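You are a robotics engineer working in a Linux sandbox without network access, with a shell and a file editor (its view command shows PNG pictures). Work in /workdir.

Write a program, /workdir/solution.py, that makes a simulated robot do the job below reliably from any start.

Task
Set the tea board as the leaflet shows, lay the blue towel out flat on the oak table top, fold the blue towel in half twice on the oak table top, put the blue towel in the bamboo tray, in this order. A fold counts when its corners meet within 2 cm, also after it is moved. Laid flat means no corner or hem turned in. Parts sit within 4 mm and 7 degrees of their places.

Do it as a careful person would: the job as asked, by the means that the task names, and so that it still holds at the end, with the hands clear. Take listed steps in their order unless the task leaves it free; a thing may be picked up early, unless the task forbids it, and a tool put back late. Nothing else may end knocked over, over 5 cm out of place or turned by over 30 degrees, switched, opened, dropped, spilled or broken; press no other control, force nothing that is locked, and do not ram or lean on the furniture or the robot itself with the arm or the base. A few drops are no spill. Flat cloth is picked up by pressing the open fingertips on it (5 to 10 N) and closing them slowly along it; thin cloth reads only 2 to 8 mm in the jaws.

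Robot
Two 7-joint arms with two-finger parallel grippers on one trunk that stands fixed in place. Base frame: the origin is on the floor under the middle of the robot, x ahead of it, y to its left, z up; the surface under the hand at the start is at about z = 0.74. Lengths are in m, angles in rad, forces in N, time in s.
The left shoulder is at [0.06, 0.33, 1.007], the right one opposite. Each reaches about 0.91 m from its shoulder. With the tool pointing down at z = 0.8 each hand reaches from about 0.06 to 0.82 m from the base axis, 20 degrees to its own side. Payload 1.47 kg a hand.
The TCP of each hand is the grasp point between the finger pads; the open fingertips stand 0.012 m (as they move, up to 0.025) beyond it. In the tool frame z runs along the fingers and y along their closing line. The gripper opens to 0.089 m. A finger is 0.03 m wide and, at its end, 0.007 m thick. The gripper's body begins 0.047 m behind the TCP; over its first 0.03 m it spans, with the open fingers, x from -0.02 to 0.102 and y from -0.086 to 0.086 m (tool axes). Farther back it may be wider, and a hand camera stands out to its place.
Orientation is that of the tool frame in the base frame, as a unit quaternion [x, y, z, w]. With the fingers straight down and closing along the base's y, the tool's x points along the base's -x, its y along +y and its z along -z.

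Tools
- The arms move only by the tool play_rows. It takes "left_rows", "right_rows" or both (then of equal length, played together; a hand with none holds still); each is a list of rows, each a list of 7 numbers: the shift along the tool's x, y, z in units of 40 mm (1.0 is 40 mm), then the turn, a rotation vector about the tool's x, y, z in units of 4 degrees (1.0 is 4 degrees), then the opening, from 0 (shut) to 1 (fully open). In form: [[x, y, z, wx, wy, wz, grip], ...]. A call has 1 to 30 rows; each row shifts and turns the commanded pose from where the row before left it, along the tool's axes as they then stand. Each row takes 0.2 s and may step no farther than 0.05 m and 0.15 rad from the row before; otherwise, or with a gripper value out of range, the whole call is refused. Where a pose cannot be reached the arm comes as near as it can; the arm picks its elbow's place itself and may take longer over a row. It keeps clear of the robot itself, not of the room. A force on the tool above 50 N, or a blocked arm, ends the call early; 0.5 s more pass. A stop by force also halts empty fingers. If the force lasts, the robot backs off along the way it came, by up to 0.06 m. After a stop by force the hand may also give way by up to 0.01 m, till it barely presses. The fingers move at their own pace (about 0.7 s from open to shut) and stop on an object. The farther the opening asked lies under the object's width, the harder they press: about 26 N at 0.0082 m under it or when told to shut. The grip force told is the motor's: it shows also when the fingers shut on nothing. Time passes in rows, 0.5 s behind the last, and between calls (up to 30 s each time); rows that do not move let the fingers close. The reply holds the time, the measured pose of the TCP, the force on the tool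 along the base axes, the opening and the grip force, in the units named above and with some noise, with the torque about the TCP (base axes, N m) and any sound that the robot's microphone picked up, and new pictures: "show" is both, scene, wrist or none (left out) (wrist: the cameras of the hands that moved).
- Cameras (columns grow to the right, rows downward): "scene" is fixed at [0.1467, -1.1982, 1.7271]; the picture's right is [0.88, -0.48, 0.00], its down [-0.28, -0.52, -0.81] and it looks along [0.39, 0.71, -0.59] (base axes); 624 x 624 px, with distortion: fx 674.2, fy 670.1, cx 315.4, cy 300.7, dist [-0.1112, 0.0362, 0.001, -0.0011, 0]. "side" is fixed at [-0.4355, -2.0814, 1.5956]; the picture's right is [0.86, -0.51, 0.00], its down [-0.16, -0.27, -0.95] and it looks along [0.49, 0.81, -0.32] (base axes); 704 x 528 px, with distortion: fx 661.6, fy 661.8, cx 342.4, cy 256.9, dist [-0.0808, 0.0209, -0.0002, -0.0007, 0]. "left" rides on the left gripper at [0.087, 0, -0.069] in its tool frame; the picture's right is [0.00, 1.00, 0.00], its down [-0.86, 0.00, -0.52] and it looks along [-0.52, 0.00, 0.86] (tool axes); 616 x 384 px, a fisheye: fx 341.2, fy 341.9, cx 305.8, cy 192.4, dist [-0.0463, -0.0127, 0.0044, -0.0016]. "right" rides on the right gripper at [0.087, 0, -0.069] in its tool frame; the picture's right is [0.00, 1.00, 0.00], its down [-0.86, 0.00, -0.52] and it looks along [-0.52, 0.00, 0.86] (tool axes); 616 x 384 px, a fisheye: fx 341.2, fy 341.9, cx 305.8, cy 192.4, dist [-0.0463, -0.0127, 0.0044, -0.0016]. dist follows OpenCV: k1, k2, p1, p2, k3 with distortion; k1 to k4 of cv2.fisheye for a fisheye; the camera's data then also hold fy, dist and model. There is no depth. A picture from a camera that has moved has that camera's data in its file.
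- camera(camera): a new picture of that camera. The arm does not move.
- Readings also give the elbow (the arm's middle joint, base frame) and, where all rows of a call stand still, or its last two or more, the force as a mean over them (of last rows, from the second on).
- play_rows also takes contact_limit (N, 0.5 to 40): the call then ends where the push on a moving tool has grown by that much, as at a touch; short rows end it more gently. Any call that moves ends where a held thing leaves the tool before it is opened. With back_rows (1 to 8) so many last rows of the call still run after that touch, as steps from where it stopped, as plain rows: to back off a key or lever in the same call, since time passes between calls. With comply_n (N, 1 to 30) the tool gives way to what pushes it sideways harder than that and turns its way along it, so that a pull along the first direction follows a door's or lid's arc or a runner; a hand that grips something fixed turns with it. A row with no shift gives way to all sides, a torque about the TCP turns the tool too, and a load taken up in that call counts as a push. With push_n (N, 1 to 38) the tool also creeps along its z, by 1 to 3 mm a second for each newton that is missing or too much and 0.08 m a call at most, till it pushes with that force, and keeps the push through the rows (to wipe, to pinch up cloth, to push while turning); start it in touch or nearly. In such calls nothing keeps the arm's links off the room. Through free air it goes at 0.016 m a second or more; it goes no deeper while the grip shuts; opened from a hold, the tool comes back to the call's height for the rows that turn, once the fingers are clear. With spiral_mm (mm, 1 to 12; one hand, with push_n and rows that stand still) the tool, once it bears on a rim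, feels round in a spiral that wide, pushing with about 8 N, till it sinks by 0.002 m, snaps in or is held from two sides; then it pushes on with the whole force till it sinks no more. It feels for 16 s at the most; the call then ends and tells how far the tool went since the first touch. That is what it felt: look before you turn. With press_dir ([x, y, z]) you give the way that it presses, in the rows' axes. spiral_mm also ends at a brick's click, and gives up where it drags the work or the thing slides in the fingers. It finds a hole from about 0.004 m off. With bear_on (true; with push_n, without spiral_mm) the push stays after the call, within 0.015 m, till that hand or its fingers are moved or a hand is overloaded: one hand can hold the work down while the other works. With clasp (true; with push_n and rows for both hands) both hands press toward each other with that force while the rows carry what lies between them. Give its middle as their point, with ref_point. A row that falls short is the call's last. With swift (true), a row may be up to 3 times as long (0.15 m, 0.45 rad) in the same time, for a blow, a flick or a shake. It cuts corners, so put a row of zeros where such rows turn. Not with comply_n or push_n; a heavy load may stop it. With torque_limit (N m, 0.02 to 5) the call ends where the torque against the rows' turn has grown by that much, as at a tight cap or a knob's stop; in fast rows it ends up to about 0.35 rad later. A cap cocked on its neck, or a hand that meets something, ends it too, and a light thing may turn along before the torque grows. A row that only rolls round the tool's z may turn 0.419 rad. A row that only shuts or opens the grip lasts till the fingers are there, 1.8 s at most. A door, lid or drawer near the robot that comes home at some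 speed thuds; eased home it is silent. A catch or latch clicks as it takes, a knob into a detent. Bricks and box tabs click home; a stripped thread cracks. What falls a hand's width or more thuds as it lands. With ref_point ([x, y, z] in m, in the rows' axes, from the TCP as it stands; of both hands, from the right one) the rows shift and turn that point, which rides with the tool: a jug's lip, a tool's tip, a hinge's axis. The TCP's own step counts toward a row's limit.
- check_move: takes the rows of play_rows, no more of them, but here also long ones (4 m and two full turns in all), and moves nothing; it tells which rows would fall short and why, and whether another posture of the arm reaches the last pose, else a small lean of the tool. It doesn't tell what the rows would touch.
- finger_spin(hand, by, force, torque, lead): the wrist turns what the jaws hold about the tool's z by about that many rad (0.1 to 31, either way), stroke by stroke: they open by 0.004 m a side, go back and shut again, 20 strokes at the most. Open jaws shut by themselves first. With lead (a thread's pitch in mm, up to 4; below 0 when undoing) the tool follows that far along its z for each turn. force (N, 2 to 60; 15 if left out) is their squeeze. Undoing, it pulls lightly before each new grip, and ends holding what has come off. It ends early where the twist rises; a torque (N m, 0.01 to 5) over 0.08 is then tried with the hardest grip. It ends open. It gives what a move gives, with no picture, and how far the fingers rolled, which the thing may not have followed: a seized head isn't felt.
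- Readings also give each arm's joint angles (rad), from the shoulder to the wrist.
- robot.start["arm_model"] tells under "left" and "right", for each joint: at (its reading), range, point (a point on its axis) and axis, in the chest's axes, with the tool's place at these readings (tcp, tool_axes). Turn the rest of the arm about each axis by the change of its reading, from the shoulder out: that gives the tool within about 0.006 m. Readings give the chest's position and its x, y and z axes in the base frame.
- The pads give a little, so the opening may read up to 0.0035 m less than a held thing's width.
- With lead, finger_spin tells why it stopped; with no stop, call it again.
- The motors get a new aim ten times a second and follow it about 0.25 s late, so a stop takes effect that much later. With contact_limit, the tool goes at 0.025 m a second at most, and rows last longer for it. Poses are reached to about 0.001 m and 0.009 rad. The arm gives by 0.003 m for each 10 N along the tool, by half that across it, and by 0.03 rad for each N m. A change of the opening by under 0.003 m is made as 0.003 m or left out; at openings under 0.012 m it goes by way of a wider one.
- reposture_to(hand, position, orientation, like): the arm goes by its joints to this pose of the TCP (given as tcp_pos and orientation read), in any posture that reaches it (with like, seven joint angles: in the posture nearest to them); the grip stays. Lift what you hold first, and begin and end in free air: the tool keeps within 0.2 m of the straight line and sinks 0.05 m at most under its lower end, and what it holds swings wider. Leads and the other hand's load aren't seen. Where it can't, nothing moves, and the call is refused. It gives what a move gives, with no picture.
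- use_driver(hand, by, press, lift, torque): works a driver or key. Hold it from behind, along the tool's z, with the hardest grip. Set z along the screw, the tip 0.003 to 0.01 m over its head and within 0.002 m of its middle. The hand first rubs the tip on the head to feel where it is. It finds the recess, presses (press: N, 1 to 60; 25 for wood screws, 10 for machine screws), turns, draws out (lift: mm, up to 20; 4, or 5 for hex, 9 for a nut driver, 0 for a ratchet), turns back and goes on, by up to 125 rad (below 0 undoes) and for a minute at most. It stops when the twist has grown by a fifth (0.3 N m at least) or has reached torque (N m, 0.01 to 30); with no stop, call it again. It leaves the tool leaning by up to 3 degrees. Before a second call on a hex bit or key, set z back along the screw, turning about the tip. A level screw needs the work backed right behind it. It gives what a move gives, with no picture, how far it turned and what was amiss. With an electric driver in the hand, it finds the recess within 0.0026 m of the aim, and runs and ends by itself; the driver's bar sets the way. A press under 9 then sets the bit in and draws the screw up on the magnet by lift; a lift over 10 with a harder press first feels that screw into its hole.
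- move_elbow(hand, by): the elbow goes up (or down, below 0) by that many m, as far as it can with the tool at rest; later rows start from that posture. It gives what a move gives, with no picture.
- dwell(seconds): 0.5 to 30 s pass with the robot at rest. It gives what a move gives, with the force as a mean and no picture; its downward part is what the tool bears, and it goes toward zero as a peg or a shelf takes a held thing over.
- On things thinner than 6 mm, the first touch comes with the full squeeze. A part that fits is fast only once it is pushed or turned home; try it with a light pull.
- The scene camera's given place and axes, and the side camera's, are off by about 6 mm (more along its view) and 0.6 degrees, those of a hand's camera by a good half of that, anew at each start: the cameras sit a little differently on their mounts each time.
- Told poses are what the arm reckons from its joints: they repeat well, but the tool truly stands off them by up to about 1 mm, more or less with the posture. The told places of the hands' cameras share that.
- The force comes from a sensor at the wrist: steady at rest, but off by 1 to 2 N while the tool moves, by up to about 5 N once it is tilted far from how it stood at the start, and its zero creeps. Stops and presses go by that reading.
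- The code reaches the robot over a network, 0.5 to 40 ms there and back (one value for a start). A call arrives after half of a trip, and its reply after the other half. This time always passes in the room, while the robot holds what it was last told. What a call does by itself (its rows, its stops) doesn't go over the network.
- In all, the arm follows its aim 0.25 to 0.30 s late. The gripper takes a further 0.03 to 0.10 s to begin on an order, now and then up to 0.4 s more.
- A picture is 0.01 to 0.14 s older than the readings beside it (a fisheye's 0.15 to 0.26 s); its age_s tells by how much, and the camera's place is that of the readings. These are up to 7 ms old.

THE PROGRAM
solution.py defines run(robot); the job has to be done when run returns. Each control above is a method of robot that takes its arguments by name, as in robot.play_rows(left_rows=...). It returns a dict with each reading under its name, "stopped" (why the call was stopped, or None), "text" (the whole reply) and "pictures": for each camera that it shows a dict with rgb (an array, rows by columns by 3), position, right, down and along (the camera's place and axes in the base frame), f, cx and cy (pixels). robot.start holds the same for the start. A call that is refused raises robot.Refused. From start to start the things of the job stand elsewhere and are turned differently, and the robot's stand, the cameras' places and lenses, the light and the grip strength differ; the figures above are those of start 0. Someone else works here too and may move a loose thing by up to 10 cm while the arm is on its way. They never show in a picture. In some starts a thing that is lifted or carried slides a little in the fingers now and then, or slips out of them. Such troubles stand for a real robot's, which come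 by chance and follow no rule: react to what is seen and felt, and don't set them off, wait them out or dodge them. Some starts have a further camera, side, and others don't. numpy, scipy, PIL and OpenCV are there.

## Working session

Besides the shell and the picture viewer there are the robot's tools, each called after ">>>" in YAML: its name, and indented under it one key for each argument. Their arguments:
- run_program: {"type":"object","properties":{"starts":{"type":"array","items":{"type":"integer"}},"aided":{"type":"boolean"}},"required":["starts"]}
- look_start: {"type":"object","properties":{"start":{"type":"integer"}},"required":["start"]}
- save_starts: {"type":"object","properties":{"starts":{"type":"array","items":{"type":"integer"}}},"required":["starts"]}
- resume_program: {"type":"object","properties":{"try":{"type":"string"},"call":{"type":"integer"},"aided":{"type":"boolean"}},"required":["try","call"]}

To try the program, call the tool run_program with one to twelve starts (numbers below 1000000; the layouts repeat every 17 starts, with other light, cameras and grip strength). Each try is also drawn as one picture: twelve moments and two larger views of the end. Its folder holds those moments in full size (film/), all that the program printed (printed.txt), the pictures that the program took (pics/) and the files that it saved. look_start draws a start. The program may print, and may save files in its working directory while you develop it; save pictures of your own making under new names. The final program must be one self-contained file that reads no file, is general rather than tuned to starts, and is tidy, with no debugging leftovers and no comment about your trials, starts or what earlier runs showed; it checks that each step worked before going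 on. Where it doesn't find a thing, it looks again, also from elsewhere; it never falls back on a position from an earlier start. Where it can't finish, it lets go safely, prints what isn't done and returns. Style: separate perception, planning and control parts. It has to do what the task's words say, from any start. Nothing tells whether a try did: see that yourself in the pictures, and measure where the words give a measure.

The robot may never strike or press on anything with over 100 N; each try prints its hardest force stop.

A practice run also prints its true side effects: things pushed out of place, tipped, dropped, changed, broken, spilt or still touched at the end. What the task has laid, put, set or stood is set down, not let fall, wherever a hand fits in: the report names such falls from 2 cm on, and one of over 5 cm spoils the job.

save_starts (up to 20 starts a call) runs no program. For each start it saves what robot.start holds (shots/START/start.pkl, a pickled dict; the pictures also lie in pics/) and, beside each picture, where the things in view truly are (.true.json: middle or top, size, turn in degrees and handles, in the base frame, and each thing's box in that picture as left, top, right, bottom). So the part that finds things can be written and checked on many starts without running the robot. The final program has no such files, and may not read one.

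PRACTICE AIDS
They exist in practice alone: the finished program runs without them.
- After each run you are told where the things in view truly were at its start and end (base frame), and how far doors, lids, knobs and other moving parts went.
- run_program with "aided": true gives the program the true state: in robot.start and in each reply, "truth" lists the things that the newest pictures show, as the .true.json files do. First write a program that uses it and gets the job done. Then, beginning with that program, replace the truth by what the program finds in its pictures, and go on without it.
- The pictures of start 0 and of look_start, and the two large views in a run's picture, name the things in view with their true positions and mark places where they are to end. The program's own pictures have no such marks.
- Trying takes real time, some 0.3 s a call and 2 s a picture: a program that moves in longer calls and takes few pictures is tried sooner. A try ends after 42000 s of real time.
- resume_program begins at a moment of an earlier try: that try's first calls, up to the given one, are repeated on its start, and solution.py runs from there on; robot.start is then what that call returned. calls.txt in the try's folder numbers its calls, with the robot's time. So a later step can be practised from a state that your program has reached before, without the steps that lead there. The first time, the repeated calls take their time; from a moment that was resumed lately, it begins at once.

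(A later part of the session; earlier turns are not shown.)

```bash
cd /workdir; cat parts/80_towel.py parts/90_run.py
```

```text
# ---------------------------------------------------------------- the job: the towel

class Towel:
    """Spreads the towel, folds it twice and lays it in the tray. The right hand does the looking."""

    LOOKOUTS = ((0.42, 0.16), (0.4, -0.2), (0.3, 0.2), (0.55, 0.1), (0.45, -0.45))
    PATIENCE = 70           # how often the towel is taken up before it is folded as it lies
    STROKES = 6             # at most, after each lay

    def __init__(self, station, tea):
        self.station, self.arms, self.tea, self.z = station, station.arms, tea, station.z
        self.hands = ClothHands(station)
        self.cloth = self.tray = self.around = None
        self.place = tea.towel[:, :2].mean(0) if len(tea.towel) else np.array(self.LOOKOUTS[0])
        self.barred = []            # hands and the places that they have failed to get to
        self.folder = "left"        # the hand that makes the second fold
        self.fold = 0.0             # the way that the last fold faces
        self.open_side = 0.0        # and the way that the towel's own corners lie in the folded towel
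        self.curled = None          # the way that the hem faces that was held last
        self.takes = self.misses = 0

    def run(self):
        self.look()
        while True:
            self.spread()
            if self.fold_once() and self.fold_again() and self.stow():
                return
            if self.takes >= self.PATIENCE:
                raise Unfinished("the towel is not folded in the tray")
            self.loosen()

    def leeway(self, least):
        """What the checks let pass; it doubles over the last third of the patience."""
        return least * np.interp(self.takes / self.PATIENCE, (0.67, 1.0), (1.0, 2.0))

    # -- looking

    def view_of(self, place):
        """A picture from high over a place, with the left hand out of it."""
        out = place - SHOULDER["right"][:2]
        slope = 1.6 * max(0.0, norm(out) - 0.72)
        pose = looking_at(at(place - 0.07 * unit(out), self.z), 0.45, angle_of(out) - math.pi, 0.6 + slope)
        aside = np.array([0.36, np.clip(place[1] + 0.36, 0.45, 0.65), self.z + 0.28])
        self.station.travel({"right": pose, "left": Pose(aside, allowed_yaw("left", aside, self.arms.pose("left").yaw))},
                            {"right": MAX_OPENING}, rest=2, ceiling=0.15)
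        view = self.station.view("right")
        self.station.table.add(view, self.z)
        return view

    def find_tray(self):
        for place in ([] if self.tray is None else [self.tray.middle]) + [np.array(place) for place in self.LOOKOUTS]:
            found = find_tray(self.view_of(place), self.z)
            if found:
                self.tray = found
                return
        raise Unfinished("the tray was not found")

    def look(self, height=0.0):
        """Finds the towel, whose edges are at some height; the tray and the free room are brought up to date as well."""
        lookouts = iter(self.LOOKOUTS)
        for _ in range(len(self.LOOKOUTS) + 3):
            view = self.view_of(self.place)
            cloth = Cloth(view, self.z + height, self.place)
            moved, self.place = norm(cloth.middle - self.place), cloth.middle
            if cloth.whole or (cloth.found and moved < 0.02):
                break
            if not cloth.found:
                self.place = np.array(next(lookouts, self.LOOKOUTS[0]))
        if not cloth.found:
            raise Unfinished("the towel was not found")
        fit = self.tray and fit_tray(view, self.tray, self.z)
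        if not fit or fit.quality < 0.6 or norm(fit.middle - self.tray.middle) > 0.008:
            self.tray = find_tray(view, self.z) or self.tray
        if self.tray is None:
            self.find_tray()
        self.station.table.add_under(cloth.grid[cloth.mask][::5])
        self.tea.towel = np.zeros((0, 3))
        self.cloth = cloth
        self.around = Surroundings(self.station.table, self.tea.board, self.tray, self.tea.clutter(), self.z, self.barred)

    def still_there(self, hand, point):
        """Whether a hand, over a point, sees the towel where it was. Only the right camera's seat is known well."""
        radius, leeway = (0.14, 0.008) if self.cloth.frame and self.cloth.area > 0.4 * SIDE ** 2 else (0.06, 0.018)
        moved = self.cloth.moved(self.station.view(hand), point, radius, self.z)
        return moved < max(leeway, 0.014 * (hand == "left")) + 0.003 * self.misses

    # -- handling

    def take(self, grasp):
        """Pinches the towel; if that fails, looks at it again."""
        self.takes += 1
        if not self.hands.approach(grasp):
            self.barred += [(hand, hold.point) for hand, hold in grasp.holds.items()]
        elif self.still_there(max(grasp.holds), grasp.holds[max(grasp.holds)].point):
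            if self.hands.pinch(grasp):
                self.misses, self.barred = 0, []
                return True
            self.hands.let_go()
        self.misses += 1
        self.look()
        return False

    def hang_and_lay(self, grasp, lay, speed):
        """Lays the held towel down, still holding it. True if it went as planned."""
        hands = self.hands
        if not hands.hang(lay, grasp.turn, speed):
            return False
        if len(hands.hands) == 2:
            hands.stretch(SIDE - 0.02)
        return hands.holding() == hands.hands and hands.lay_down(lay, speed)

    def put_down(self, lay):
        """Lets go of the towel, after bringing it down on the table if it is not there yet."""
        hands = self.hands
        if len(hands.holding()) == 1 < len(hands.hands):
            hands.hands = hands.holding()
            empty = OTHER[hands.hands[0]]
            self.station.travel({empty: self.station.home(empty, hands.ASIDE)})
            if hands.middle()[2] > self.z + 0.2:
                lay = plan_tip_lay(self.around, hands.hands[0]) or lay
                hands.lay_down(lay, 0.2)
        hands.set_down(lay.middle)
        self.place = lay.middle
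        hands.let_go(lay.way)

    def lay_anew(self, *planners):
        """Hangs the towel up and lays it down as the first planner that finds a way says."""
        depth = 0.036 + 0.012 * (self.misses % 3)
        plan = next(filter(None, (planner(self.cloth, self.around, self.hands.yaws(), depth) for planner in planners)), None)
        if plan is None:
            raise Unfinished("the towel lies where it cannot be taken")
        grasp, lay = plan
        if not self.take(grasp):
            return False
        self.place, self.curled = lay.middle, lay.way
        self.open_side = lay.way + math.pi * (self.cloth.is_doubled() or len(grasp.holds) == 1)
        if not (self.hang_and_lay(grasp, lay, speed=0.2) and self.hands.tip_over(lay.way)):
            self.put_down(lay)
        self.look()
        return True

    def smooth(self, leeway, done):
        """Makes one stroke, as that may shift the towel; False if there is none left to make.
        A stroke is only repeated where it has helped."""
        cloth, hands = self.cloth, self.hands
        if not cloth.is_open(0.026) or len(done) >= self.STROKES or self.around.inland_at(cloth.outline).min() <= 0:
            return False
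        strokes = [] if self.curled is None else [(hands.smooth_hem, stroke) for stroke in hem_strokes(cloth, self.curled, leeway)]
        strokes += [(hands.smooth, stroke) for stroke in corner_strokes(cloth.frame, leeway)]
        for make, stroke in strokes:
            fresh = all(make != other or norm(stroke.point - cloth.middle - place) > 0.03 for other, place in done)
            grasp = fresh and plan_stroke(stroke, self.around, hands.yaws())
            if grasp and hands.approach(grasp, shut=True):
                make(grasp)
                self.look()
                helped = self.cloth.frame and self.cloth.frame.gaps.max() < cloth.frame.gaps.max() - 0.005
                done.append((None if helped else make, stroke.point - cloth.middle))
                return True
        return False

    def corners_meet(self):
        """Pats the folded towel down toward its corners, and feels whether it is as thick there as farther in."""
        hand, other = self.folder, OTHER[self.folder]
        poses = plan_pats(self.cloth, self.open_side, hand, self.around, self.arms.pose(hand).yaw, (0.055, 0.024, 0.01))
        over = poses and {hand: poses[0].shifted(0.05 * UP), other: self.station.home(other, self.hands.ASIDE)}
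        if not (poses and self.station.travel(over, {hand: 0.0}, rest=1, ceiling=0.15)):
            return True
        within, _, corner = [self.hands.pat(hand, pose) for pose in poses]
        self.hands.lift_off()
        return within - corner < self.leeway(0.0004)

    # -- the steps

    def spread(self):
        """Lays the towel anew until it lies open, then smooths it. Where that gets no further,
        it is turned over, which shows what is tucked under, or hung from one tip."""
        best, stalled, same_face, strokes = 0.0, 0, 0, []
        while not self.cloth.is_flat(self.leeway(0.0075)):
            if self.smooth(self.leeway(0.0075), strokes):
                continue
            if self.takes >= self.PATIENCE:
                raise Unfinished("the towel did not come flat")
            share, frame = self.cloth.area / SIDE ** 2, self.cloth.frame
            if not self.misses:
                stalled = 0 if share > best + 0.045 else stalled + 1
                best, same_face = max(best, share), same_face + (share > 0.8)
            turn_over = same_face >= (2 if frame and frame.gaps.max() > 0.016 else 4)
            unfold = partial(plan_unfold, self.open_side)
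            planners = [partial(plan_peel, self.open_side), partial(plan_two_hand_spread, turn_over=turn_over), plan_one_hand_spread, unfold]
            if stalled >= np.interp(share, (0.7, 0.9), (2, 9)) or self.misses >= 3:
                planners.insert(0, plan_one_hand_spread if share > 0.55 or self.takes % 2 else unfold)
                best, stalled, same_face = 0.0, 0, 0
            if self.lay_anew(*planners):
                strokes, same_face = [], 0 if turn_over else same_face

    def loosen(self):
        """Undoes a fold that is not good enough, or moves an open towel that could not be folded where it lay."""
        unfold = partial(plan_unfold, self.open_side)
        for _ in range(3):
            first = plan_two_hand_spread if self.cloth.area > 0.7 * SIDE ** 2 else partial(plan_peel, self.open_side)
            if self.lay_anew(first, unfold, plan_one_hand_spread):
                return

    def fold_once(self):
        for _ in range(3):
            plan = self.cloth.is_flat(self.leeway(0.0075) + 0.001) and plan_first_fold(self.cloth, self.around, self.hands.yaws())
            if plan and self.take(plan[0]):
                grasp, lay = plan
                done = self.hang_and_lay(grasp, lay, speed=0.11)
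                self.put_down(lay)
                self.folder, self.fold, self.open_side = lay.rim_hand(), lay.way, lay.way + math.pi
                self.look(0.002)
                return done
        return False

    def fold_again(self):
        hands, hand = self.hands, self.folder
        for _ in range(3):
            flip = self.is_folded(SIDE, SIDE / 2, 0.014) and plan_second_fold(self.cloth, hand, self.around)
            if not flip:
                return False
            if self.come_to_scoop(hand, flip):
                if hands.scoop(hand, flip):
                    done = hands.turn_over(flip)
                    hands.set_down(flip.places((SIDE / 4 - flip.far, 0.0))[0, :2])
                    self.place = self.cloth.middle - SIDE / 4 * heading(flip.way)
                    hands.let_go(flip.way + math.pi)
                    self.fold, self.open_side = flip.way, angle_of(-heading(flip.way) - heading(self.fold))
                    self.look(0.006)
                    return done and self.is_folded(SIDE / 2, SIDE / 2, 0.012) and self.corners_meet()
                if hands.holding():
                    hands.carry([hands.middle() + at(0.018 * heading(flip.way), 0.0)], leans=[self.arms.pose(hand).lean], speed=0.05)
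                hands.let_go(flip.way)
            self.look(0.002)
        return False

    def come_to_scoop(self, hand, flip):
        """Brings a hand over the tray. True if the towel is still where it was then."""
        over, other = flip.scoop_poses(self.z)[0], OTHER[hand]
        return (self.station.travel({hand: over}, {hand: flip.OPENING}, rest=1, ceiling=0.15)
                and self.cloth.moved(self.station.view("right"), flip.foot, 0.1, self.z) < 0.006
                and self.station.travel({other: self.station.home(other, self.hands.ASIDE)}))

    def stow(self):
        hands, hand = self.hands, self.folder
        for _ in range(3):
            stowing = self.is_folded(SIDE / 2, SIDE / 2, 0.014) and plan_stowing(self.cloth, hand, self.fold, self.around)
            if not stowing:
                return False
            over = {hand: stowing.pose(stowing.OPENING, self.z).shifted(0.06 * UP), OTHER[hand]: self.station.home(OTHER[hand], hands.ASIDE)}
            if self.station.travel(over, {hand: stowing.OPENING}, rest=1, ceiling=0.15) and self.still_there(hand, stowing.nose):
                if hands.nip(hand, stowing):
                    done = hands.draw(stowing)
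                    hands.let_go(stowing.wall.way, 0.012)
                    self.place, self.open_side = self.tray.middle, self.open_side + stowing.turn()
                    self.look(TRAY_FLOOR + 0.006)
                    inside = done and self.tray.beyond(self.cloth.outline).max() < 0
                    return inside and self.is_folded(SIDE / 2, SIDE / 2, 0.009) and self.corners_meet()
                hands.let_go(stowing.way)
            self.look(0.006)
        return False

    def is_folded(self, length, width, leeway):
        return self.cloth.misfit(length, width) < self.leeway(leeway)


def run(robot):
    station = Station(robot)
    tea = TeaSet(station)
    undone = ["setting the tea board", "laying the towel flat, folding it twice and putting it in the tray"]
    try:
        tea.run()
        undone.pop(0)
        Towel(station, tea).run()
        print("The tea board is set, and the folded towel lies in the tray.")
    except Unfinished as reason:
        print(f"Stopped, since {reason}. Not done: {'; '.join(undone)}.")
    finally:
        station.withdraw()
```

```bash
cd /workdir; cat parts/50_control.py
```

```text
# ---------------------------------------------------------------- control

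class Arms:
    """Turns poses into rows, and keeps the newest readings."""

    ROW_TIME = 0.2
    ROW_TURN = 0.145

    def __init__(self, robot):
        self.robot = robot
        self.reading = robot.start
        self.yaw = {"left": 0.0, "right": 0.0}
        self.grip = {hand: min(1.0, self.opening(hand) / MAX_OPENING) for hand in self.yaw}

    def pose(self, hand):
        axes = Rotation.from_quat(self.reading[hand + "_orientation"]).as_matrix()
        return Pose.from_axes(self.reading[hand + "_tcp_pos"], axes, self.yaw[hand])

    def opening(self, hand):
        return self.reading[hand + "_opening"]

    def force(self, hand):
        return np.array(self.reading[hand + "_force"])

    def move(self, paths, speed=0.22, openings=None, rest=0, **options):
        """Takes the hands through their waypoints together; True if nothing stopped them."""
        tracks = {hand: [self.pose(hand)] for hand in paths}
        for goals in zip(*paths.values()):
            legs = [(tracks[hand][-1], goal) for hand, goal in zip(paths, goals)]
            count = max(self._rows_needed(a, b, speed) for a, b in legs)
            for hand, (a, b) in zip(paths, legs):
                tracks[hand] += [a.toward(b, (i + 1) / count) for i in range(count)]
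        for hand, width in (openings or {}).items():
            self.grip[hand] = float(np.clip(width / MAX_OPENING, 0, 1))
        tracks = {hand: track + track[-1:] * rest for hand, track in tracks.items()}
        grips = {hand: [self.grip[hand]] * (len(track) - 1) for hand, track in tracks.items()}
        return self.play(tracks, grips, **options)

    def go(self, hand, *waypoints, opening=None, **options):
        openings = None if opening is None else {hand: opening}
        return self.move({hand: waypoints}, openings=openings, **options)

    def jaws(self, openings, rows=1, before=0, after=0, shifts=None, **options):
        """Changes the openings evenly over some rows, while the hands rest or move by their shifts."""
        tracks, grips = {}, {}
        for hand, width in openings.items():
            first, last = self.grip[hand], float(np.clip(width / MAX_OPENING, 0, 1))
            shares = np.clip(np.arange(-before, rows + after + 1) / rows, 0, 1)
            grips[hand] = [float(np.clip(first + share * (last - first), 0, 1)) for share in shares[1:]]
            tracks[hand] = [self.pose(hand).shifted(share * (shifts[hand] if shifts else 0.0)) for share in shares]
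            self.grip[hand] = last
        return self.play(tracks, grips, **options)

    def glide(self, hand, poses, openings):
        """Goes through poses that are a row apart, with an opening for each."""
        grips = [float(width / MAX_OPENING) for width in openings]
        self.grip[hand] = grips[-1]
        return self.play({hand: [self.pose(hand), *poses]}, {hand: grips})

    def play(self, tracks, grips, **options):
        """Plays tracks of poses. Where an arm falls short, it tries again with its elbow raised."""
        done, total, setbacks = 0, len(next(iter(grips.values()))), 0
        while done < total:
            end = min(done + 30, total)
            rows = {hand + "_rows": [self._row(a, b, grip) for a, b, grip in
                                     zip(track[done:end], track[done + 1:], grips[hand][done:])]
                    for hand, track in tracks.items()}
            unhindered = self._call(self.robot.play_rows, **rows, **options)
            reached = {hand: self._follow(hand, track, done, end) for hand, track in tracks.items()}
            if not unhindered:
                return False
            short = [hand for hand in tracks if hand + " hand out of reach" in self.reading["text"]]
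            if short:
                setbacks += 1
                if setbacks > 2:
                    return False
                for hand in short:
                    self.raise_elbow(hand, 0.0)
                end = min(min(reached.values()), total - 1)
                if not self._rejoin({hand: track[end] for hand, track in tracks.items()}):
                    return False
            done = end
        return True

    def raise_elbow(self, hand, leeway=0.13):
        """Turning the hand makes the elbow drift sideways and down; this brings it back."""
        if abs(self.elbow_outward(hand)) > leeway:
            self._call(self.robot.move_elbow, hand=hand, by=0.25)

    def elbow_outward(self, hand):
        """How far the elbow is beside the line from the shoulder to the wrist, away from the trunk."""
        pose = self.pose(hand)
        wrist = pose.p - 0.247 * pose.axes[:, 2] - SHOULDER[hand]
        elbow = np.array(self.reading[hand + "_elbow"]) - SHOULDER[hand]
        return math.copysign(1, SHOULDER[hand][1]) * elbow[:2] @ left_of(unit(wrist[:2]))

    def wound_up(self, hand):
        return max(abs(angle) for angle in self.reading[hand + "_joint angles"][0:5:2]) > 2.2

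    def reposture(self, hand, pose, swing=0.0):
        """Goes to a pose in free air by the joints, into an easy posture."""
        arrived = self._call(self.robot.reposture_to, hand=hand, position=pose.p.tolist(),
                             orientation=Rotation.from_matrix(pose.axes).as_quat().tolist(), like=easy_posture(hand, pose, swing))
        if arrived:
            self.yaw[hand] = pose.yaw
        return arrived

    def _call(self, control, **arguments):
        """True if a call ran to its end. One that is refused may have been broken off, so the readings are renewed."""
        try:
            self.reading = control(**arguments)
        except self.robot.Refused:
            self.reading = self.robot.dwell(seconds=0.5)
            return False
        return not self.reading["stopped"]

    def _follow(self, hand, track, first, last):
        """The index of the pose that the hand has come to; it also tells the yaw's whole turns."""
        here = self.pose(hand)
        index = min(range(last, first - 1, -1),
                    key=lambda i: norm(track[i].p - here.p) + 0.1 * abs(wrap(track[i].yaw - here.yaw)))
        self.yaw[hand] = track[index].yaw
        return index

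    def _rejoin(self, poses):
        rows = {}
        for hand, goal in poses.items():
            steps = [self.pose(hand).toward(goal, t) for t in np.linspace(0, 1, 5)]
            rows[hand + "_rows"] = [self._row(a, b, self.grip[hand]) for a, b in zip(steps, steps[1:])]
        return self._call(self.robot.play_rows, **rows) and "out of reach" not in self.reading["text"]

    def _rows_needed(self, a, b, speed):
        turn = abs(b.yaw - a.yaw) + norm(b.lean - a.lean)
        return max(1, math.ceil(norm(b.p - a.p) / (speed * self.ROW_TIME) - 0.02), math.ceil(turn / self.ROW_TURN))

    @staticmethod
    def _row(a, b, grip):
        shift = a.axes.T @ (b.p - a.p) / 0.04
        turn = Rotation.from_matrix(a.axes.T @ b.axes).as_rotvec() / math.radians(4)
        return [float(v) for v in (*shift, *turn, grip)]
```

```bash
cd /workdir; sed -n 1,330p parts/44_cloth_plan.py
```

```text
# ---------------------------------------------------------------- planning: handling the towel

TIP = finger_reach(0.0)
NEAREST = 0.22              # that a hand on the table should come to its shoulder


@dataclass
class Hold:
    """Where the open fingertips land: to either side of a point, along a way. With a tilt the
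    hand leans, so that the finger behind bears too when it lands beside the cloth.
    thickest is the most that the jaws read when they have what is meant; from the opening eased on,
    they shut without pressing down, so that the ridge between them does not topple."""
    point: np.ndarray
    way: float
    opening: float
    tilt: float = 0.0
    thickest: float = MAX_OPENING
    eased: float = 0.0

    def pose(self, yaw, z):
        pose = Pose(at(self.point, z), yaw, self.tilt * heading(self.way))
        return pose.shifted(-finger_reach(self.opening) * pose.axes[:, 2])


def edge_hold(point, inward, depth):
    """One finger lands on the table beside the outline, the other at some depth within it."""
    return Hold(point + (depth - 0.012) / 2 * heading(inward), inward, depth + 0.012, 0.03)


@dataclass
class Lay:
    """A place for cloth of some length, and the way along which the hands drag it there."""
    length: float
    middle: np.ndarray = field(default_factory=lambda: np.zeros(2))
    way: float = 0.0
    merit: float = 0.0

    WAYS = (0.0, math.pi)   # about which two hands can lay it
    HELD = 0.028            # of the length, in and beyond the jaws
    SLIDE = 0.075           # how far the lower hem is dragged
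    ONWARD = 0.024          # how far the hands go on along the table afterward
    DESCENT = ((0.0, 0.028), (0.028, 0.0), (0.078, -0.012), (0.133, -0.032))    # way made, and the lower hem's height

    def track(self):
        """The way of the fingertips, or of the point between them, with heights over the table.
        It sinks slowly while the lower hem touches down, so that this trails and isn't tucked under."""
        free, last = self.length - self.HELD, self.length / 2 - self.HELD
        stops = [(last - free - self.SLIDE + made, free + height) for made, height in self.DESCENT]
        return np.array([at(self.middle + ahead * heading(self.way), height)
                         for ahead, height in stops + [(last - 0.024, 0.05), (last, 0.014)]])

    def leans(self):
        return [np.zeros(2)] * len(self.track())

    def lowest(self, hand):
        """How high over the table a hand's fingertips have to stay."""
        return 0.0

    @staticmethod
    def rate_start(around, hung):
        """The room at places that the lower hem first hangs over, and their merit. It stays over the table in case it slips."""
        return around.room_at(hung) + 0.03, -np.maximum(0.05 - around.inland_at(hung).min(1), 0)

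    def across(self):
        """From the right hand to the left one."""
        side = left_of(heading(self.way))
        return side if side[1] > 0 else -side

    def ends(self, hand, hands, z):
        """Where one of the hands has its fingertips at first, and at the very last."""
        aside = self.across() * math.copysign(SIDE / 2 - 0.03, SHOULDER[hand][1]) * (len(hands) == 2)
        places = self.track()[[0, -1]]
        return at(places[:, :2] + [aside, aside + self.ONWARD * heading(self.way)], z + places[:, 2].clip(self.lowest(hand)))


@dataclass
class CombLay(Lay):
    """A lay that draws the lower hem up over the table's near edge, which turns out what is tucked under."""

    WAYS = (0.0,)
    DESCENT = ((0.0, 0.028), (0.005, -0.055), (0.09, -0.085), (0.215, -0.217))

    @staticmethod
    def rate_start(around, hung):
        return around.room_at(hung) + 0.085, -3 * abs(around.inland_at(hung) + 0.03).max(1)

    def leans(self):
        """The fingers point back at first if the arms would be cramped otherwise."""
        nearest = min(norm((self.ends(hand, SHOULDER, 0.0)[0] - SHOULDER[hand])[:2]) for hand in SHOULDER)
        return [-share * cramped_lean(nearest) * heading(self.way) for share in (1, 1, 0.5, 0, 0, 0)]


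def cramped_lean(reach):
    """How far a hand has to lean toward its shoulder, for a place so near to that."""
    return float(np.clip((NEAREST + 0.02 - reach) / 0.25, 0.0, 0.4))


@dataclass
class Grasp:
    """Holds for one hand or both, the yaws to take them at, and how far the hands turn afterward."""
    holds: dict
    yaws: dict
    turn: float
    merit: float


class Surroundings:
    """The bare table that the towel may lie on, the things that the hands must keep clear of,
    and the places that a hand has failed to get to."""

    def __init__(self, table, board, tray, clutter, z, barred):
        self.z, self.barred, self.tray = z, barred, tray
        rim, outs = tray.rim(41)
        self.clutter = np.vstack([clutter] + [at(rim + side * 0.003 * outs, z + TRAY_RIM) for side in (-1, 1)])
        self.inland = table.inland()
        on_board = np.all(abs(turned(MAP_GRID - board.middle[:2], -board.yaw)) < BOARD_SIZE / 2, -1)
        free = table.surface() & (self.inland > 0.005) & ~on_board & (tray.beyond(MAP_GRID) > 0.003)
        self.room = (ndimage.distance_transform_edt(free) - ndimage.distance_transform_edt(~free) - 0.5) * MAP_STEP

    def room_at(self, points):
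        """How far points are from anything but bare table."""
        return self.room[map_cells(points)]

    def inland_at(self, points):
        return self.inland[map_cells(points)]

    def is_barred(self, hand, hold):
        """Whether the hand has failed to get there, or might pinch the tray's wall through the cloth."""
        swept = hold.point + np.linspace(-0.5, 0.5, 9)[:, None] * hold.opening * heading(hold.way)
        swept = swept[:, None] + np.linspace(-0.015, 0.015, 5)[:, None] * left_of(heading(hold.way))
        return (abs(self.tray.beyond(swept)).min() < 0.006
                or any(hand == other and norm(hold.point - place) < 0.02 for other, place in self.barred))


def tips_pose(place, yaw, lean):
    """The pose with the shut fingertips at a place."""
    pose = Pose(place, yaw, np.asarray(lean))
    return pose.shifted(-TIP * pose.axes[:, 2])


def lower_finger_at(place, yaw, way, lean, opening):
    """The pose of a hand that leans back against a way, with its lower fingertip's inner edge at a place."""
    pose = Pose(place, yaw, -lean * heading(way))
    across = at(-heading(way) * math.cos(lean), math.sin(lean))
    return pose.shifted(opening / 2 * across - finger_reach(opening) * pose.axes[:, 2])


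def fingertips_at(hand, place, yaw, lean=(0.0, 0.0)):
    """The same, leaning outward if the arm needs that."""
    outward = unit(place[:2] - SHOULDER[hand][:2])
    for angle in np.arange(0.0, 1.2, 0.05):
        pose = tips_pose(place, yaw, lean + outward * angle)
        if arm_stretch(hand, pose) < EASY_STRETCH + 0.03 * (place[2] < 0.8):
            break
    return pose


def closing_line(pose, way):
    """The level line that a hand's fingers close along, in the sense nearer to a way."""
    line = unit(at(pose.axes[:, 1], 0.0))
    return line * np.sign(line[:2] @ heading(way))


def hand_points(pose, opening):
    """Points all over a hand, as clutter for the other one."""
    shares = np.array(list(itertools.product((0, 0.5, 1), (0, 1), (0, 0.5, 1))))
    local = np.vstack([low + shares * (high - low) for low, high in hand_boxes(opening)])
    return pose.p + np.vstack([local, local * [1, -1, 1]]) @ pose.axes.T


def arms_apart(places):
    """How far the right arm stays to the right of the left hand, and the left arm to the left of the right one."""
    gaps = []
    for hand, side in (("right", 1), ("left", -1)):
        arm, other = places[hand] - SHOULDER[hand][:2], places[OTHER[hand]] - SHOULDER[hand][:2]
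        beyond = other @ unit(arm) > norm(arm)
        gaps.append(norm(other - arm) if beyond else side * other @ left_of(unit(arm)))
    return min(gaps)


def plan_lay(around, hands, lay, width, ways):
    """The lay at its best place and along the best of the ways; or None. With no width, the cloth
    hangs from a tip."""
    half, along = lay.length / 2, np.linspace(0, 1, 7)[:, None]
    edge = np.array([[half, 0], [half, width / 2], [-half, width / 2], [-half, 0]] if width else
                    [[half, 0], [half, 0.03], [-0.3 * half, 0.11], [-half, 0.02]])
    shape = np.vstack([a + along * (b - a) for a, b in zip(edge, edge[1:])])
    shape = np.vstack([shape, shape * [1, -1], shape * [1, 0]])
    slid = shape[shape[:, 0] < -0.9 * half] - [lay.SLIDE, 0.0]
    middles = MAP_GRID[::2][around.room[::2] > 0.07]

    def merits(way):
        room, merit = lay.rate_start(around, middles[:, None] + turned(slid, way))
        room = np.hstack([room, around.room_at(middles[:, None] + turned(shape, way))])
        merit -= (10 * np.mean(np.maximum(0.05 - room, 0) ** 2, 1) / 0.05 + 4 * np.maximum(0.008 - room.min(1), 0)
                  + 0.02 * abs(math.sin(way)) * (len(hands) == 2))
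        for hand in SHOULDER:
            merit -= 0.5 * (np.linalg.norm(middles - SHOULDER[hand][:2], axis=1) - 0.62).clip(0)
        for hand in hands:
            ends = replace(lay, way=way).ends(hand, hands, 0.0)
            for place, limit in zip(ends, (0.66 - 0.5 * (lay.length - SIDE), 0.67)):
                reach = np.linalg.norm(middles + place[:2] - SHOULDER[hand][:2], axis=1)
                merit -= np.maximum(reach - limit, NEAREST - reach).clip(0) + 0.02 * reach / len(hands)
        return merit

    def hands_fit(placed):
        return all(max(hand_room(fingertips_at(hand, placed.ends(hand, hands, around.z)[1], placed.way + side),
                                 0.04, around.clutter) for side in (-math.pi / 2, math.pi / 2)) > 0.009 for hand in hands)

    table = np.array([merits(way) for way in ways])
    ranked = zip(*np.unravel_index(np.argsort(-table, axis=None)[:3000:6], table.shape))
    return next(filter(hands_fit, (replace(lay, middle=middles[j], way=ways[i], merit=table[i, j]) for i, j in ranked)), None)


def plan_grasp(holds, around, yaws_now, turn=0.0, lay=None):
    """The best yaws for holds, such that the hands still fit when they have turned by turn and
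    stand at the end of the lay. The merit is the least room; None if there is none."""
    def options(hand):
        hold, found = holds[hand], []
        for yaw in wrap(hold.way + math.pi / 2, math.pi) + math.pi * np.arange(-3, 4):
            first = hung = last = hold.pose(yaw, around.z)
            if lay:
                hung, last = (fingertips_at(hand, lay.ends(hand, holds, around.z)[k], yaw + turn, lay.leans()[k]) for k in (0, -1))
            if all(wrist_allows(hand, pose) for pose in (first, hung, last)) and not around.is_barred(hand, hold):
                room = min(3 * hand_room(first, hold.opening, around.clutter) - 0.009,
                           3 * hand_room(last, 0.03, around.clutter) - 0.009,
                           FULL_STRETCH - arm_stretch(hand, first), norm(hold.point - SHOULDER[hand][:2]) - NEAREST + 0.02)
                found.append((first, last, room))
        return found

    best = None
    for choice in itertools.product(*map(options, holds)):
        room = min(0.03, *(room for _, _, room in choice))
        if len(choice) == 2:
            opening = max(hold.opening for hold in holds.values())
            room = min(room, *(hand_room(choice[0][k], opening, hand_points(choice[1][k], opening)) - 0.012 for k in (0, 1)))
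        yaws = {hand: first.yaw for hand, (first, _, _) in zip(holds, choice)}
        merit = room - 0.0005 * sum(abs(yaws[hand] - yaws_now[hand]) for hand in holds)
        if room > 0 and (best is None or merit > best.merit):
            best = Grasp(holds, yaws, turn, merit)
    return best


# ---------------------------------------------------------------- planning: spreading the towel

def hold_at(cloth, index, depth):
    return edge_hold(cloth.outline[index], angle_of(cloth.inward[index]), depth)


def corner_holds(cloth, corner, side, depth):
    """Holds on one side of a corner (0 is the counterclockwise one), each with its worth."""
    inward = angle_of(corner.sides[side]) + (math.pi / 2, -math.pi / 2)[side]
    for inset, worth in ((0.022, 1.0), (0.036, 0.7), (0.052, 0.4)):
        distances = np.linalg.norm(cloth.outline - corner.point - (inset + 0.4 * corner.missing) * corner.sides[side], axis=1)
        index = np.argmin(distances)
        if inset < 0.03 or (distances[index] < 0.005 and cloth.inward[index] @ heading(inward) > 0.92):
            yield edge_hold(cloth.outline[index], inward, depth), worth


def hold_pairs(cloth, depth):
    """Pairs of holds as (worth, hold, hold, whether both are at corners). Hung from the two ends
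    of a hem the towel comes flat; from a corner and another place it shows that corner's neighbour."""
    def is_direct(first, last):
        way = cloth.stretch(first, last)
        return len(way) * cloth.PACE < 1.15 * norm(cloth.outline[way[0]] - cloth.outline[way[-1]]) + 0.02

    def fullness(apart):
        """A side that is shorter than the others has a hem turned in across it."""
        nearly_open = cloth.frame and cloth.area > 0.7 * SIDE ** 2
        return 0.4 if nearly_open and apart < min(cloth.frame.sides.max(), SIDE) - 0.02 else 1.0

    straight = np.exp(-(ndimage.maximum_filter1d(abs(cloth.bends(7)), 11, mode="wrap") / 0.7) ** 2)
    for a, b in itertools.permutations(cloth.corners, 2):
        apart, direct = norm(a.point - b.point), is_direct(a.index, b.index)
        if 0.14 < apart < SIDE + 0.02:
            worth = a.chance * b.chance * (1.0 if direct else 0.55) * min(1.0, 0.2 + 3 * apart) * fullness(apart)
            for (first, x), (second, y) in itertools.product(corner_holds(cloth, a, 0, depth), corner_holds(cloth, b, 1, depth)):
                yield worth * x * y, first, second, direct and apart > SIDE - 0.04
    for corner, side in itertools.product(cloth.corners, (0, 1)):
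        for index in range(0, len(cloth.outline), 6):
            ends = (corner.index, index) if side == 0 else (index, corner.index)
            way, apart = cloth.stretch(*ends), norm(cloth.outline[index] - corner.point)
            if 0.14 < apart < SIDE and len(way) < 0.55 * len(cloth.outline):
                on_hem = cloth.hem[way].mean() * cloth.hem[index] * is_direct(*ends)
                worth = (corner.chance * straight[index] * (0.08 + 0.14 * cloth.level[index] + 1.5 * apart * on_hem)
                         * min(1.0, 0.3 / (len(way) * cloth.PACE)) * fullness(apart))
                for first, x in corner_holds(cloth, corner, side, depth):
                    yield worth * x, first, hold_at(cloth, index, depth), False


def peel_pairs(cloth, open_side):
    """Pairs of small pinches on the upper half of a doubled towel, near the long edge that faces open_side."""
    frame = cloth.frame
    edge = max(np.argsort(frame.sides)[2:], key=lambda edge: np.subtract(*frame.between(edge, 0.5)) @ heading(open_side))

    def hold(share):
        near, far = frame.between(edge, share)
        return Hold(near + 0.034 * unit(far - near), angle_of(far - near), 0.034, thickest=0.0035)

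    for first, last in itertools.product((0.085, 0.17, 0.255), repeat=2):
        yield 1 - 1.5 * (first + last), hold(first), hold(1 - last), True


def plan_two_hand_spread(cloth, around, yaws_now, depth, turn_over=False):
    """A grasp and a lay that drags the cloth after the hands, with the same face up unless it is to turn over; or None."""
    return plan_pair(hold_pairs(cloth, depth), cloth, around, yaws_now, turn_over=turn_over)


def plan_combing(cloth, around, yaws_now, depth):
    """The same for a towel that is nearly open. The corner that looks shortest is drawn over the
    table's edge, or else the towel gets a quarter turn, after which that may be done."""
    def use(a, b):
        gaps, trailing = cloth.frame.gaps, np.linalg.norm(cloth.frame.corners - (a + b) / 2, axis=1) > 0.75 * SIDE
        return 1.0 if gaps[trailing].max(initial=0.0) > gaps.max() - 0.004 else 0.3 * (abs(unit(a - b)[0]) > 0.7)

    pairs = [(worth * use(a.point, b.point), a, b, True) for worth, a, b, whole_hem in hold_pairs(cloth, depth) if whole_hem and cloth.frame]
    return plan_pair(pairs, cloth, around, yaws_now, CombLay)


def plan_peel(open_side, cloth, around, yaws_now, _):
    """The same for a towel that lies doubled, where a hold at an edge would take both halves."""
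    return plan_pair(peel_pairs(cloth, open_side), cloth, around, yaws_now) if cloth.is_doubled() else None


def plan_pair(pairs, cloth, around, yaws_now, kind=Lay, turn_over=False):
    lays, best, best_worth = {}, None, 0.01
    for worth, a, b, whole_hem in sorted(pairs, key=lambda pair: -pair[0])[:150]:
        for right, left in ((a, b), (b, a)):
            across = left.point - right.point
```

```bash
cd /workdir; sed -n 330,615p parts/44_cloth_plan.py
```

```text
            across = left.point - right.point
            way = 0.0 if ((cloth.middle - right.point) @ left_of(across) > 0) != turn_over else math.pi
            if (worth <= best_worth or way not in kind.WAYS or unit(across)[1] < -0.35
                    or arms_apart({"left": left.point, "right": right.point}) < 0.115):
                continue
            if (way, whole_hem) not in lays:
                lays[way, whole_hem] = plan_lay(around, list(SHOULDER), kind(SIDE if whole_hem else SIDE + 0.04), SIDE,
                                                way + np.radians(np.arange(-20, 21, 5)))
            lay = lays[way, whole_hem]
            if lay is None:
                continue
            turn = wrap(angle_of(lay.across()) - angle_of(across))
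            grasp = plan_grasp({"right": right, "left": left}, around, yaws_now, turn, lay)
            merit = grasp and worth * (0.85 + 5 * grasp.merit) * (1 - 0.1 * abs(turn)) * math.exp(2 * lay.merit)
            if grasp and merit > best_worth:
                best, best_worth = (grasp, lay), merit
    return best


def plan_turn(hand, hold, facing, lay, around, yaws_now):
    """A grasp for one hand, which then turns what faces one way into the way of the lay; or None."""
    turn = wrap(lay.way - facing)
    grasps = [plan_grasp({hand: hold}, around, yaws_now, choice, lay) for choice in (turn, turn - math.copysign(2 * math.pi, turn))]
    return max(filter(None, grasps), key=lambda grasp: grasp.merit - 0.003 * abs(grasp.turn), default=None)


def best_plan(plans):
    return max((plan for plan in plans if plan[0]), default=None,
               key=lambda plan: plan[0].merit + plan[1].merit - 0.004 * abs(plan[0].turn))


def plan_tip_lay(around, hand):
    return plan_lay(around, [hand], Lay(1.3 * SIDE), 0.0, np.radians(np.arange(0, 360, 15)))


def plan_hanging(holds, around, yaws_now, middle):
    """A grasp for one hand at the worthiest hold that it can take, and a lay; or None."""
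    lays = {hand: plan_tip_lay(around, hand) for hand in SHOULDER}
    for _, hold in sorted(holds, key=lambda entry: -entry[0]):
        plan = best_plan((plan_turn(hand, hold, angle_of(hold.point - middle), lay, around, yaws_now), lay)
                         for hand, lay in lays.items() if lay)
        if plan:
            return plan
    return None


def plan_one_hand_spread(cloth, around, yaws_now, depth):
    """Like plan_two_hand_spread, for one hand: hung from one tip, all of the cloth comes loose."""
    holds = [(worth * (0.2 + corner.chance + max(0.0, corner.sides[0] @ corner.sides[1])), hold)
             for corner in cloth.corners for side in (0, 1) for hold, worth in corner_holds(cloth, corner, side, depth)]
    holds += [(0.1 * cloth.level[index], hold_at(cloth, index, depth)) for index in range(0, len(cloth.outline), 12)]
    return plan_hanging(holds, around, yaws_now, cloth.middle)


def plan_unfold(open_side, cloth, around, yaws_now, opening):
    """The same for a towel that lies in layers, which are thought to be loose toward open_side.
    A small pinch on top of them takes only the uppermost."""
    holds = [(unit(corner.point - cloth.middle) @ heading(open_side),
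              Hold(corner.point + 0.042 * unit(corner.sides.sum(0)), angle_of(side), opening))
             for corner in cloth.corners for side in corner.sides]
    holds += [(-1.0, Hold(cloth.middle + 0.01 * way, angle_of(way), opening)) for way in spokes(6)]
    return plan_hanging(holds, around, yaws_now, cloth.middle)


def corner_strokes(frame, leeway):
    """Strokes out along the diagonal at the corners that look short."""
    inwards = [unit(frame.corners.mean(0) - corner) for corner in frame.corners]
    return [Hold(corner + max(0.048, 2 * gap + 0.004) * inward, angle_of(inward), 0.08)
            for corner, inward, gap in zip(frame.corners, inwards, frame.gaps) if gap > leeway]


def hem_strokes(cloth, way, leeway):
    """Strokes across the hem that faces a way, where that looks short; the shortest place first."""
    found = []
    for share in np.linspace(0.15, 0.85, 8):
        near, far = cloth.frame.between(cloth.frame.facing(way), share)
        line = near + np.linspace(-0.015, 0.03, 46)[:, None] * unit(far - near)
        point = line[np.argmax(cloth.at(cloth.mask * 1.0, line) > 0.5)]
        found.append((SIDE - norm(far - point) - 0.004 * abs(share - 0.5), Hold(point, angle_of(far - near), 0.05)))
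    return [stroke for short, stroke in sorted(found, key=lambda entry: -entry[0]) if short > leeway]


def plan_stroke(stroke, around, yaws_now):
    grasps = [plan_grasp({hand: stroke}, around, yaws_now) for hand in SHOULDER]
    return max(filter(None, grasps), default=None,
               key=lambda grasp: grasp.merit - 0.05 * norm(stroke.point - SHOULDER[next(iter(grasp.holds))][:2]))


# ---------------------------------------------------------------- planning: folding and stowing
# For the first fold the towel's middle line is pinched up, so that the halves hang side by side. They are
# laid down with one end on the tray's rim, where a finger gets under both layers to turn that end over.

@dataclass
class Wall:
    """A place on a side of the tray: its outer foot, and a way from there into the tray."""
    foot: np.ndarray
    way: float

    def places(self, *stops):
        """Places by how far they are past the wall and over the table."""
        return np.array([at(self.foot + past * heading(self.way), height) for past, height in stops])


def tray_walls(tray):
    return [Wall(tray.middle - (TRAY_HALF + 0.0025) * heading(way), way) for way in tray.yaw + np.arange(4) * math.pi / 2]


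def wall_toward(tray, place):
    return max(tray_walls(tray), key=lambda wall: heading(wall.way) @ (tray.middle - place))


@dataclass
class FoldLay(Lay):
    """The lay of the first fold, along a wall. The fingers point back along the cloth at its end,
    and all the way if the arms would be cramped otherwise."""
    wall: Wall = None
    first_lean: float = 0.0

    OVER = 0.027            # how far the towel's end lies past the wall
    ONWARD = 0.0
    DESCENT = ((0.0, 0.045), (0.02, 0.022), (0.055, 0.009), (0.085, 0.0), (0.12, -0.013), (0.147, -0.034))
    LEANS = (0.0, 0.0, 0.0, 0.0, 0.0, 0.12, 0.42, 0.6)

    def leans(self):
        return [-max(lean, self.first_lean) * heading(self.way) for lean in self.LEANS]

    def rim_hand(self):
        return "left" if self.across() @ heading(self.wall.way) > 0 else "right"

    def lowest(self, hand):
        return (TRAY_RIM + 0.017) * (hand == self.rim_hand())


@dataclass
class Flip(Wall):
    """The second fold. The once folded towel lies along the way, from far before the wall to over past it."""
    far: float
    over: float
    yaw: float = 0.0
    last_lean: float = 0.7

    LEAN, OPENING = 0.95, 0.06          # of the hand as it scoops
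    HELD = 0.003                        # of the end, beyond the fingertips
    ARC = ((0.234, 0.065), (0.197, 0.1), (0.145, 0.115), (0.088, 0.105), (0.036, 0.07), (0.007, 0.037), (0.0, 0.019))
    LEANS = (-0.7, -0.6, -0.45, -0.2, 0.15, 0.5, 0.7)

    def finger_at(self, past, height, opening, z):
        return lower_finger_at(self.places((past, z + height))[0], self.yaw, self.way, self.LEAN, opening)

    def scoop_poses(self, z):
        """The hand's way down into the tray and under the towel's end."""
        stops = (self.over + 0.045, 0.07), (self.over + 0.03, 0.026), (self.over + 0.028, 0.0145), (0.01, 0.0145)
        return [self.finger_at(past, height, self.OPENING, z) for past, height in stops]

    def bite(self, z, again):
        """The poses and openings of the hand as it shuts. The lower finger waits for the upper one, or the end
        would slide off it. An end that has stood on edge between them is lifted before they shut again."""
        if again:
            openings = [0.016, 0.028, 0.028, 0.028, *np.linspace(0.028, 0.0, 6), 0.0, 0.0]
            heights = np.interp(range(len(openings)), (1, 3), (0.0245, 0.032))
        else:
            openings = [*np.linspace(self.OPENING, 0.0, 11), 0.0, 0.0]
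            heights = np.interp(openings, (0.0, 0.024), (0.0245, 0.0145))
        return [self.finger_at(0.0095, height, max(opening, 0.003), z) for opening, height in zip(openings, heights)], openings

    def arc(self, z):
        """The hand's way over to the far end. It turns late: the cloth, bent round the
        fingertips, is stiffer, and its corners do not droop."""
        end = self.over - self.HELD - self.far
        places = self.places(*[(end + short, z + height) for short, height in self.ARC])
        return [tips_pose(place, self.yaw, min(lean, self.last_lean) * heading(self.way)) for place, lean in zip(places, self.LEANS)]

    def fitted(self, hand, around):
        """With the yaw and the greatest last lean that leave the hand room and the arm reach; and the least of those."""
        def room(flip):
            poses = flip.scoop_poses(around.z) + flip.arc(around.z)
            away = poses[-1].shifted(at(-0.03 * heading(self.way), 0.018))
            if not all(wrist_allows(hand, pose) for pose in poses):
                return -1.0
            return min(hand_room(away, 0.03, around.clutter), *(FULL_STRETCH - arm_stretch(hand, pose) for pose in poses))

        flips = [replace(self, yaw=yaw, last_lean=lean) for lean in (0.7, 0.6, 0.5, 0.4, 0.25)
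                 for yaw in wrap(self.way + math.pi / 2, math.pi) + math.pi * np.arange(-2, 3)]
        best = max(flips, key=lambda flip: min(room(flip), 0.008) + 0.002 * flip.last_lean)
        return best, room(best)


def plan_fold_lay(around):
    """The best lay for the first fold that leads away from the robot."""
    def rated(wall, way, shift):
        foot = wall.foot + shift * heading(way)
        lay = FoldLay(SIDE / 2, foot + (FoldLay.OVER - SIDE / 2) * heading(wall.way), way, wall=wall)
        lying = foot + turned(plane_grid((FoldLay.OVER - SIDE, -SIDE / 4), (-0.03, SIDE / 4 + 0.001), SIDE / 12), wall.way)
        first, last = np.transpose([[norm((end - SHOULDER[hand])[:2]) for end in lay.ends(hand, SHOULDER, 0.0)] for hand in SHOULDER])
        flip, room = Flip(foot, wall.way, SIDE - FoldLay.OVER, FoldLay.OVER).fitted(lay.rim_hand(), around)
        lacks = (around.room_at(lying).min() - 0.012, around.room_at(lying - lay.SLIDE * heading(way)).min() + 0.01,
                 room - 0.008, 0.7 - last.max(), 0.2 * (first.min() - 0.18))
        return replace(lay, merit=4 * np.minimum(lacks, 0).sum() + 0.04 * flip.last_lean - 0.2 * abs(shift - 0.025),
                       first_lean=cramped_lean(first.min()))

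    return max((rated(wall, wall.way + side, shift) for wall in tray_walls(around.tray) for side in (-math.pi / 2, math.pi / 2)
                for shift in np.arange(-0.005, 0.046, 0.01) if math.cos(wall.way + side) > 0.6), key=lambda lay: lay.merit)


def plan_first_fold(cloth, around, yaws_now):
    """A grasp on both ends of a middle line of the flat towel, and a lay; or None."""
    lay, plans = plan_fold_lay(around), []
    for edge in (0, 1):
        lines = [cloth.frame.between(edge, share) for share in (0.085, 0.915)]
        right, left = sorted((Hold(cloth.halfway(a, b), angle_of(b - a), 0.044, thickest=0.004, eased=0.019)
                              for a, b in lines), key=lambda hold: hold.point[1])
        if arms_apart({"left": left.point, "right": right.point}) > 0.13:
            turn = wrap(angle_of(lay.across()) - angle_of(left.point - right.point))
            plans.append((plan_grasp({"right": right, "left": left}, around, yaws_now, turn, lay), lay))
    return best_plan(plans)


def plan_second_fold(cloth, hand, around):
    """The flip for a once folded towel; None unless one end of it lies a little way past a wall."""
    wall = wall_toward(around.tray, cloth.middle)
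    near, far = cloth.frame.between(cloth.frame.facing(wall.way), 0.5)
    near = cloth.view.slide_to(at(near, around.z + 0.004), around.z + TRAY_RIM + 0.005)[:2]
    way = angle_of(near - far)
    over = (near - wall.foot) @ heading(wall.way) / max(math.cos(way - wall.way), 0.1)
    foot = near - over * heading(way)
    if not (0.011 < over < 0.055 and norm(foot - wall.foot) < 0.07 and abs(wrap(way - wall.way)) < 0.3):
        return None
    flip, room = Flip(foot, way, norm(foot - far), over).fitted(hand, around)
    return flip if room > 0 else None


@dataclass
class Stowing:
    """The folded towel's way into the tray. A leaning hand takes it by its nose, the second fold,
    which stands a little off the table, and draws it over a wall."""
    nose: np.ndarray
    way: float              # that the nose faces
    wall: Wall
    yaw: float

    LEAN, OPENING = 0.55, 0.04

    def pose(self, opening, z):
        """The hand as it shuts: its lower finger slides along the table and under the nose."""
        before = np.interp(opening, (0.008, self.OPENING), (-0.014, 0.012))
        tip = at(self.nose + before * heading(self.way), z + 0.007 * math.sin(self.LEAN))
        return lower_finger_at(tip, self.yaw, self.way, self.LEAN, max(opening, 0.005))

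    def turn(self):
        return wrap(self.wall.way - self.way)

    def poses(self, z):
        """The hand's way with the towel."""
        end = TRAY_HALF + SIDE / 4 - 0.012
        places = self.wall.places((-0.04, 0.04), (0.02, 0.046), (end - 0.025, 0.044), (end, TRAY_FLOOR + 0.014))
        return [tips_pose(at(self.nose - 0.002 * heading(self.way), z + 0.018), self.yaw, -self.LEAN * heading(self.way))] + [
            tips_pose(place + z * UP, self.yaw + self.turn(), -lean * heading(self.wall.way))
            for place, lean in zip(places, (0.7, 0.7, 0.6, 0.45))]


def plan_stowing(cloth, hand, fold, around):
    """The stowing of a towel whose second fold faces about that way; None if the hand cannot do it."""
    def room(stowing):
        first = stowing.pose(stowing.OPENING, around.z)
        poses = [first] + stowing.poses(around.z)
        if not all(wrist_allows(hand, pose) for pose in poses):
            return -1.0
        return min(hand_room(first, stowing.OPENING, around.clutter), *(FULL_STRETCH - arm_stretch(hand, pose) for pose in poses))

    nose, tail = cloth.frame.between(cloth.frame.facing(fold), 0.5)
    way, wall = angle_of(nose - tail), wall_toward(around.tray, cloth.middle)
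    best = max((Stowing(nose, way, wall, yaw) for yaw in wrap(way + math.pi / 2, math.pi) + math.pi * np.arange(-2, 3)), key=room)
    return best if room(best) > 0 else None


def plan_pats(cloth, open_side, hand, around, yaw_now, depths):
    """Poses of the shut fingertips on the plane of the folded towel, at depths within the corner
    that faces open_side; None if the hand cannot get there."""
    corner = max(cloth.frame.corners, key=lambda corner: corner @ heading(open_side))
    inward = unit(cloth.frame.corners.mean(0) - corner)
    for yaw in sorted(wrap(angle_of(inward) + math.pi / 2, math.pi) + math.pi * np.arange(-2, 3), key=lambda yaw: abs(yaw - yaw_now)):
        poses = [tips_pose(at(corner + depth * inward, cloth.z), yaw, (0.0, 0.0)) for depth in depths]
        if all(wrist_allows(hand, pose) and arm_stretch(hand, pose) < FULL_STRETCH and hand_room(pose, 0.0, around.clutter) > 0.002
               for pose in poses):
            return poses
    return None
```

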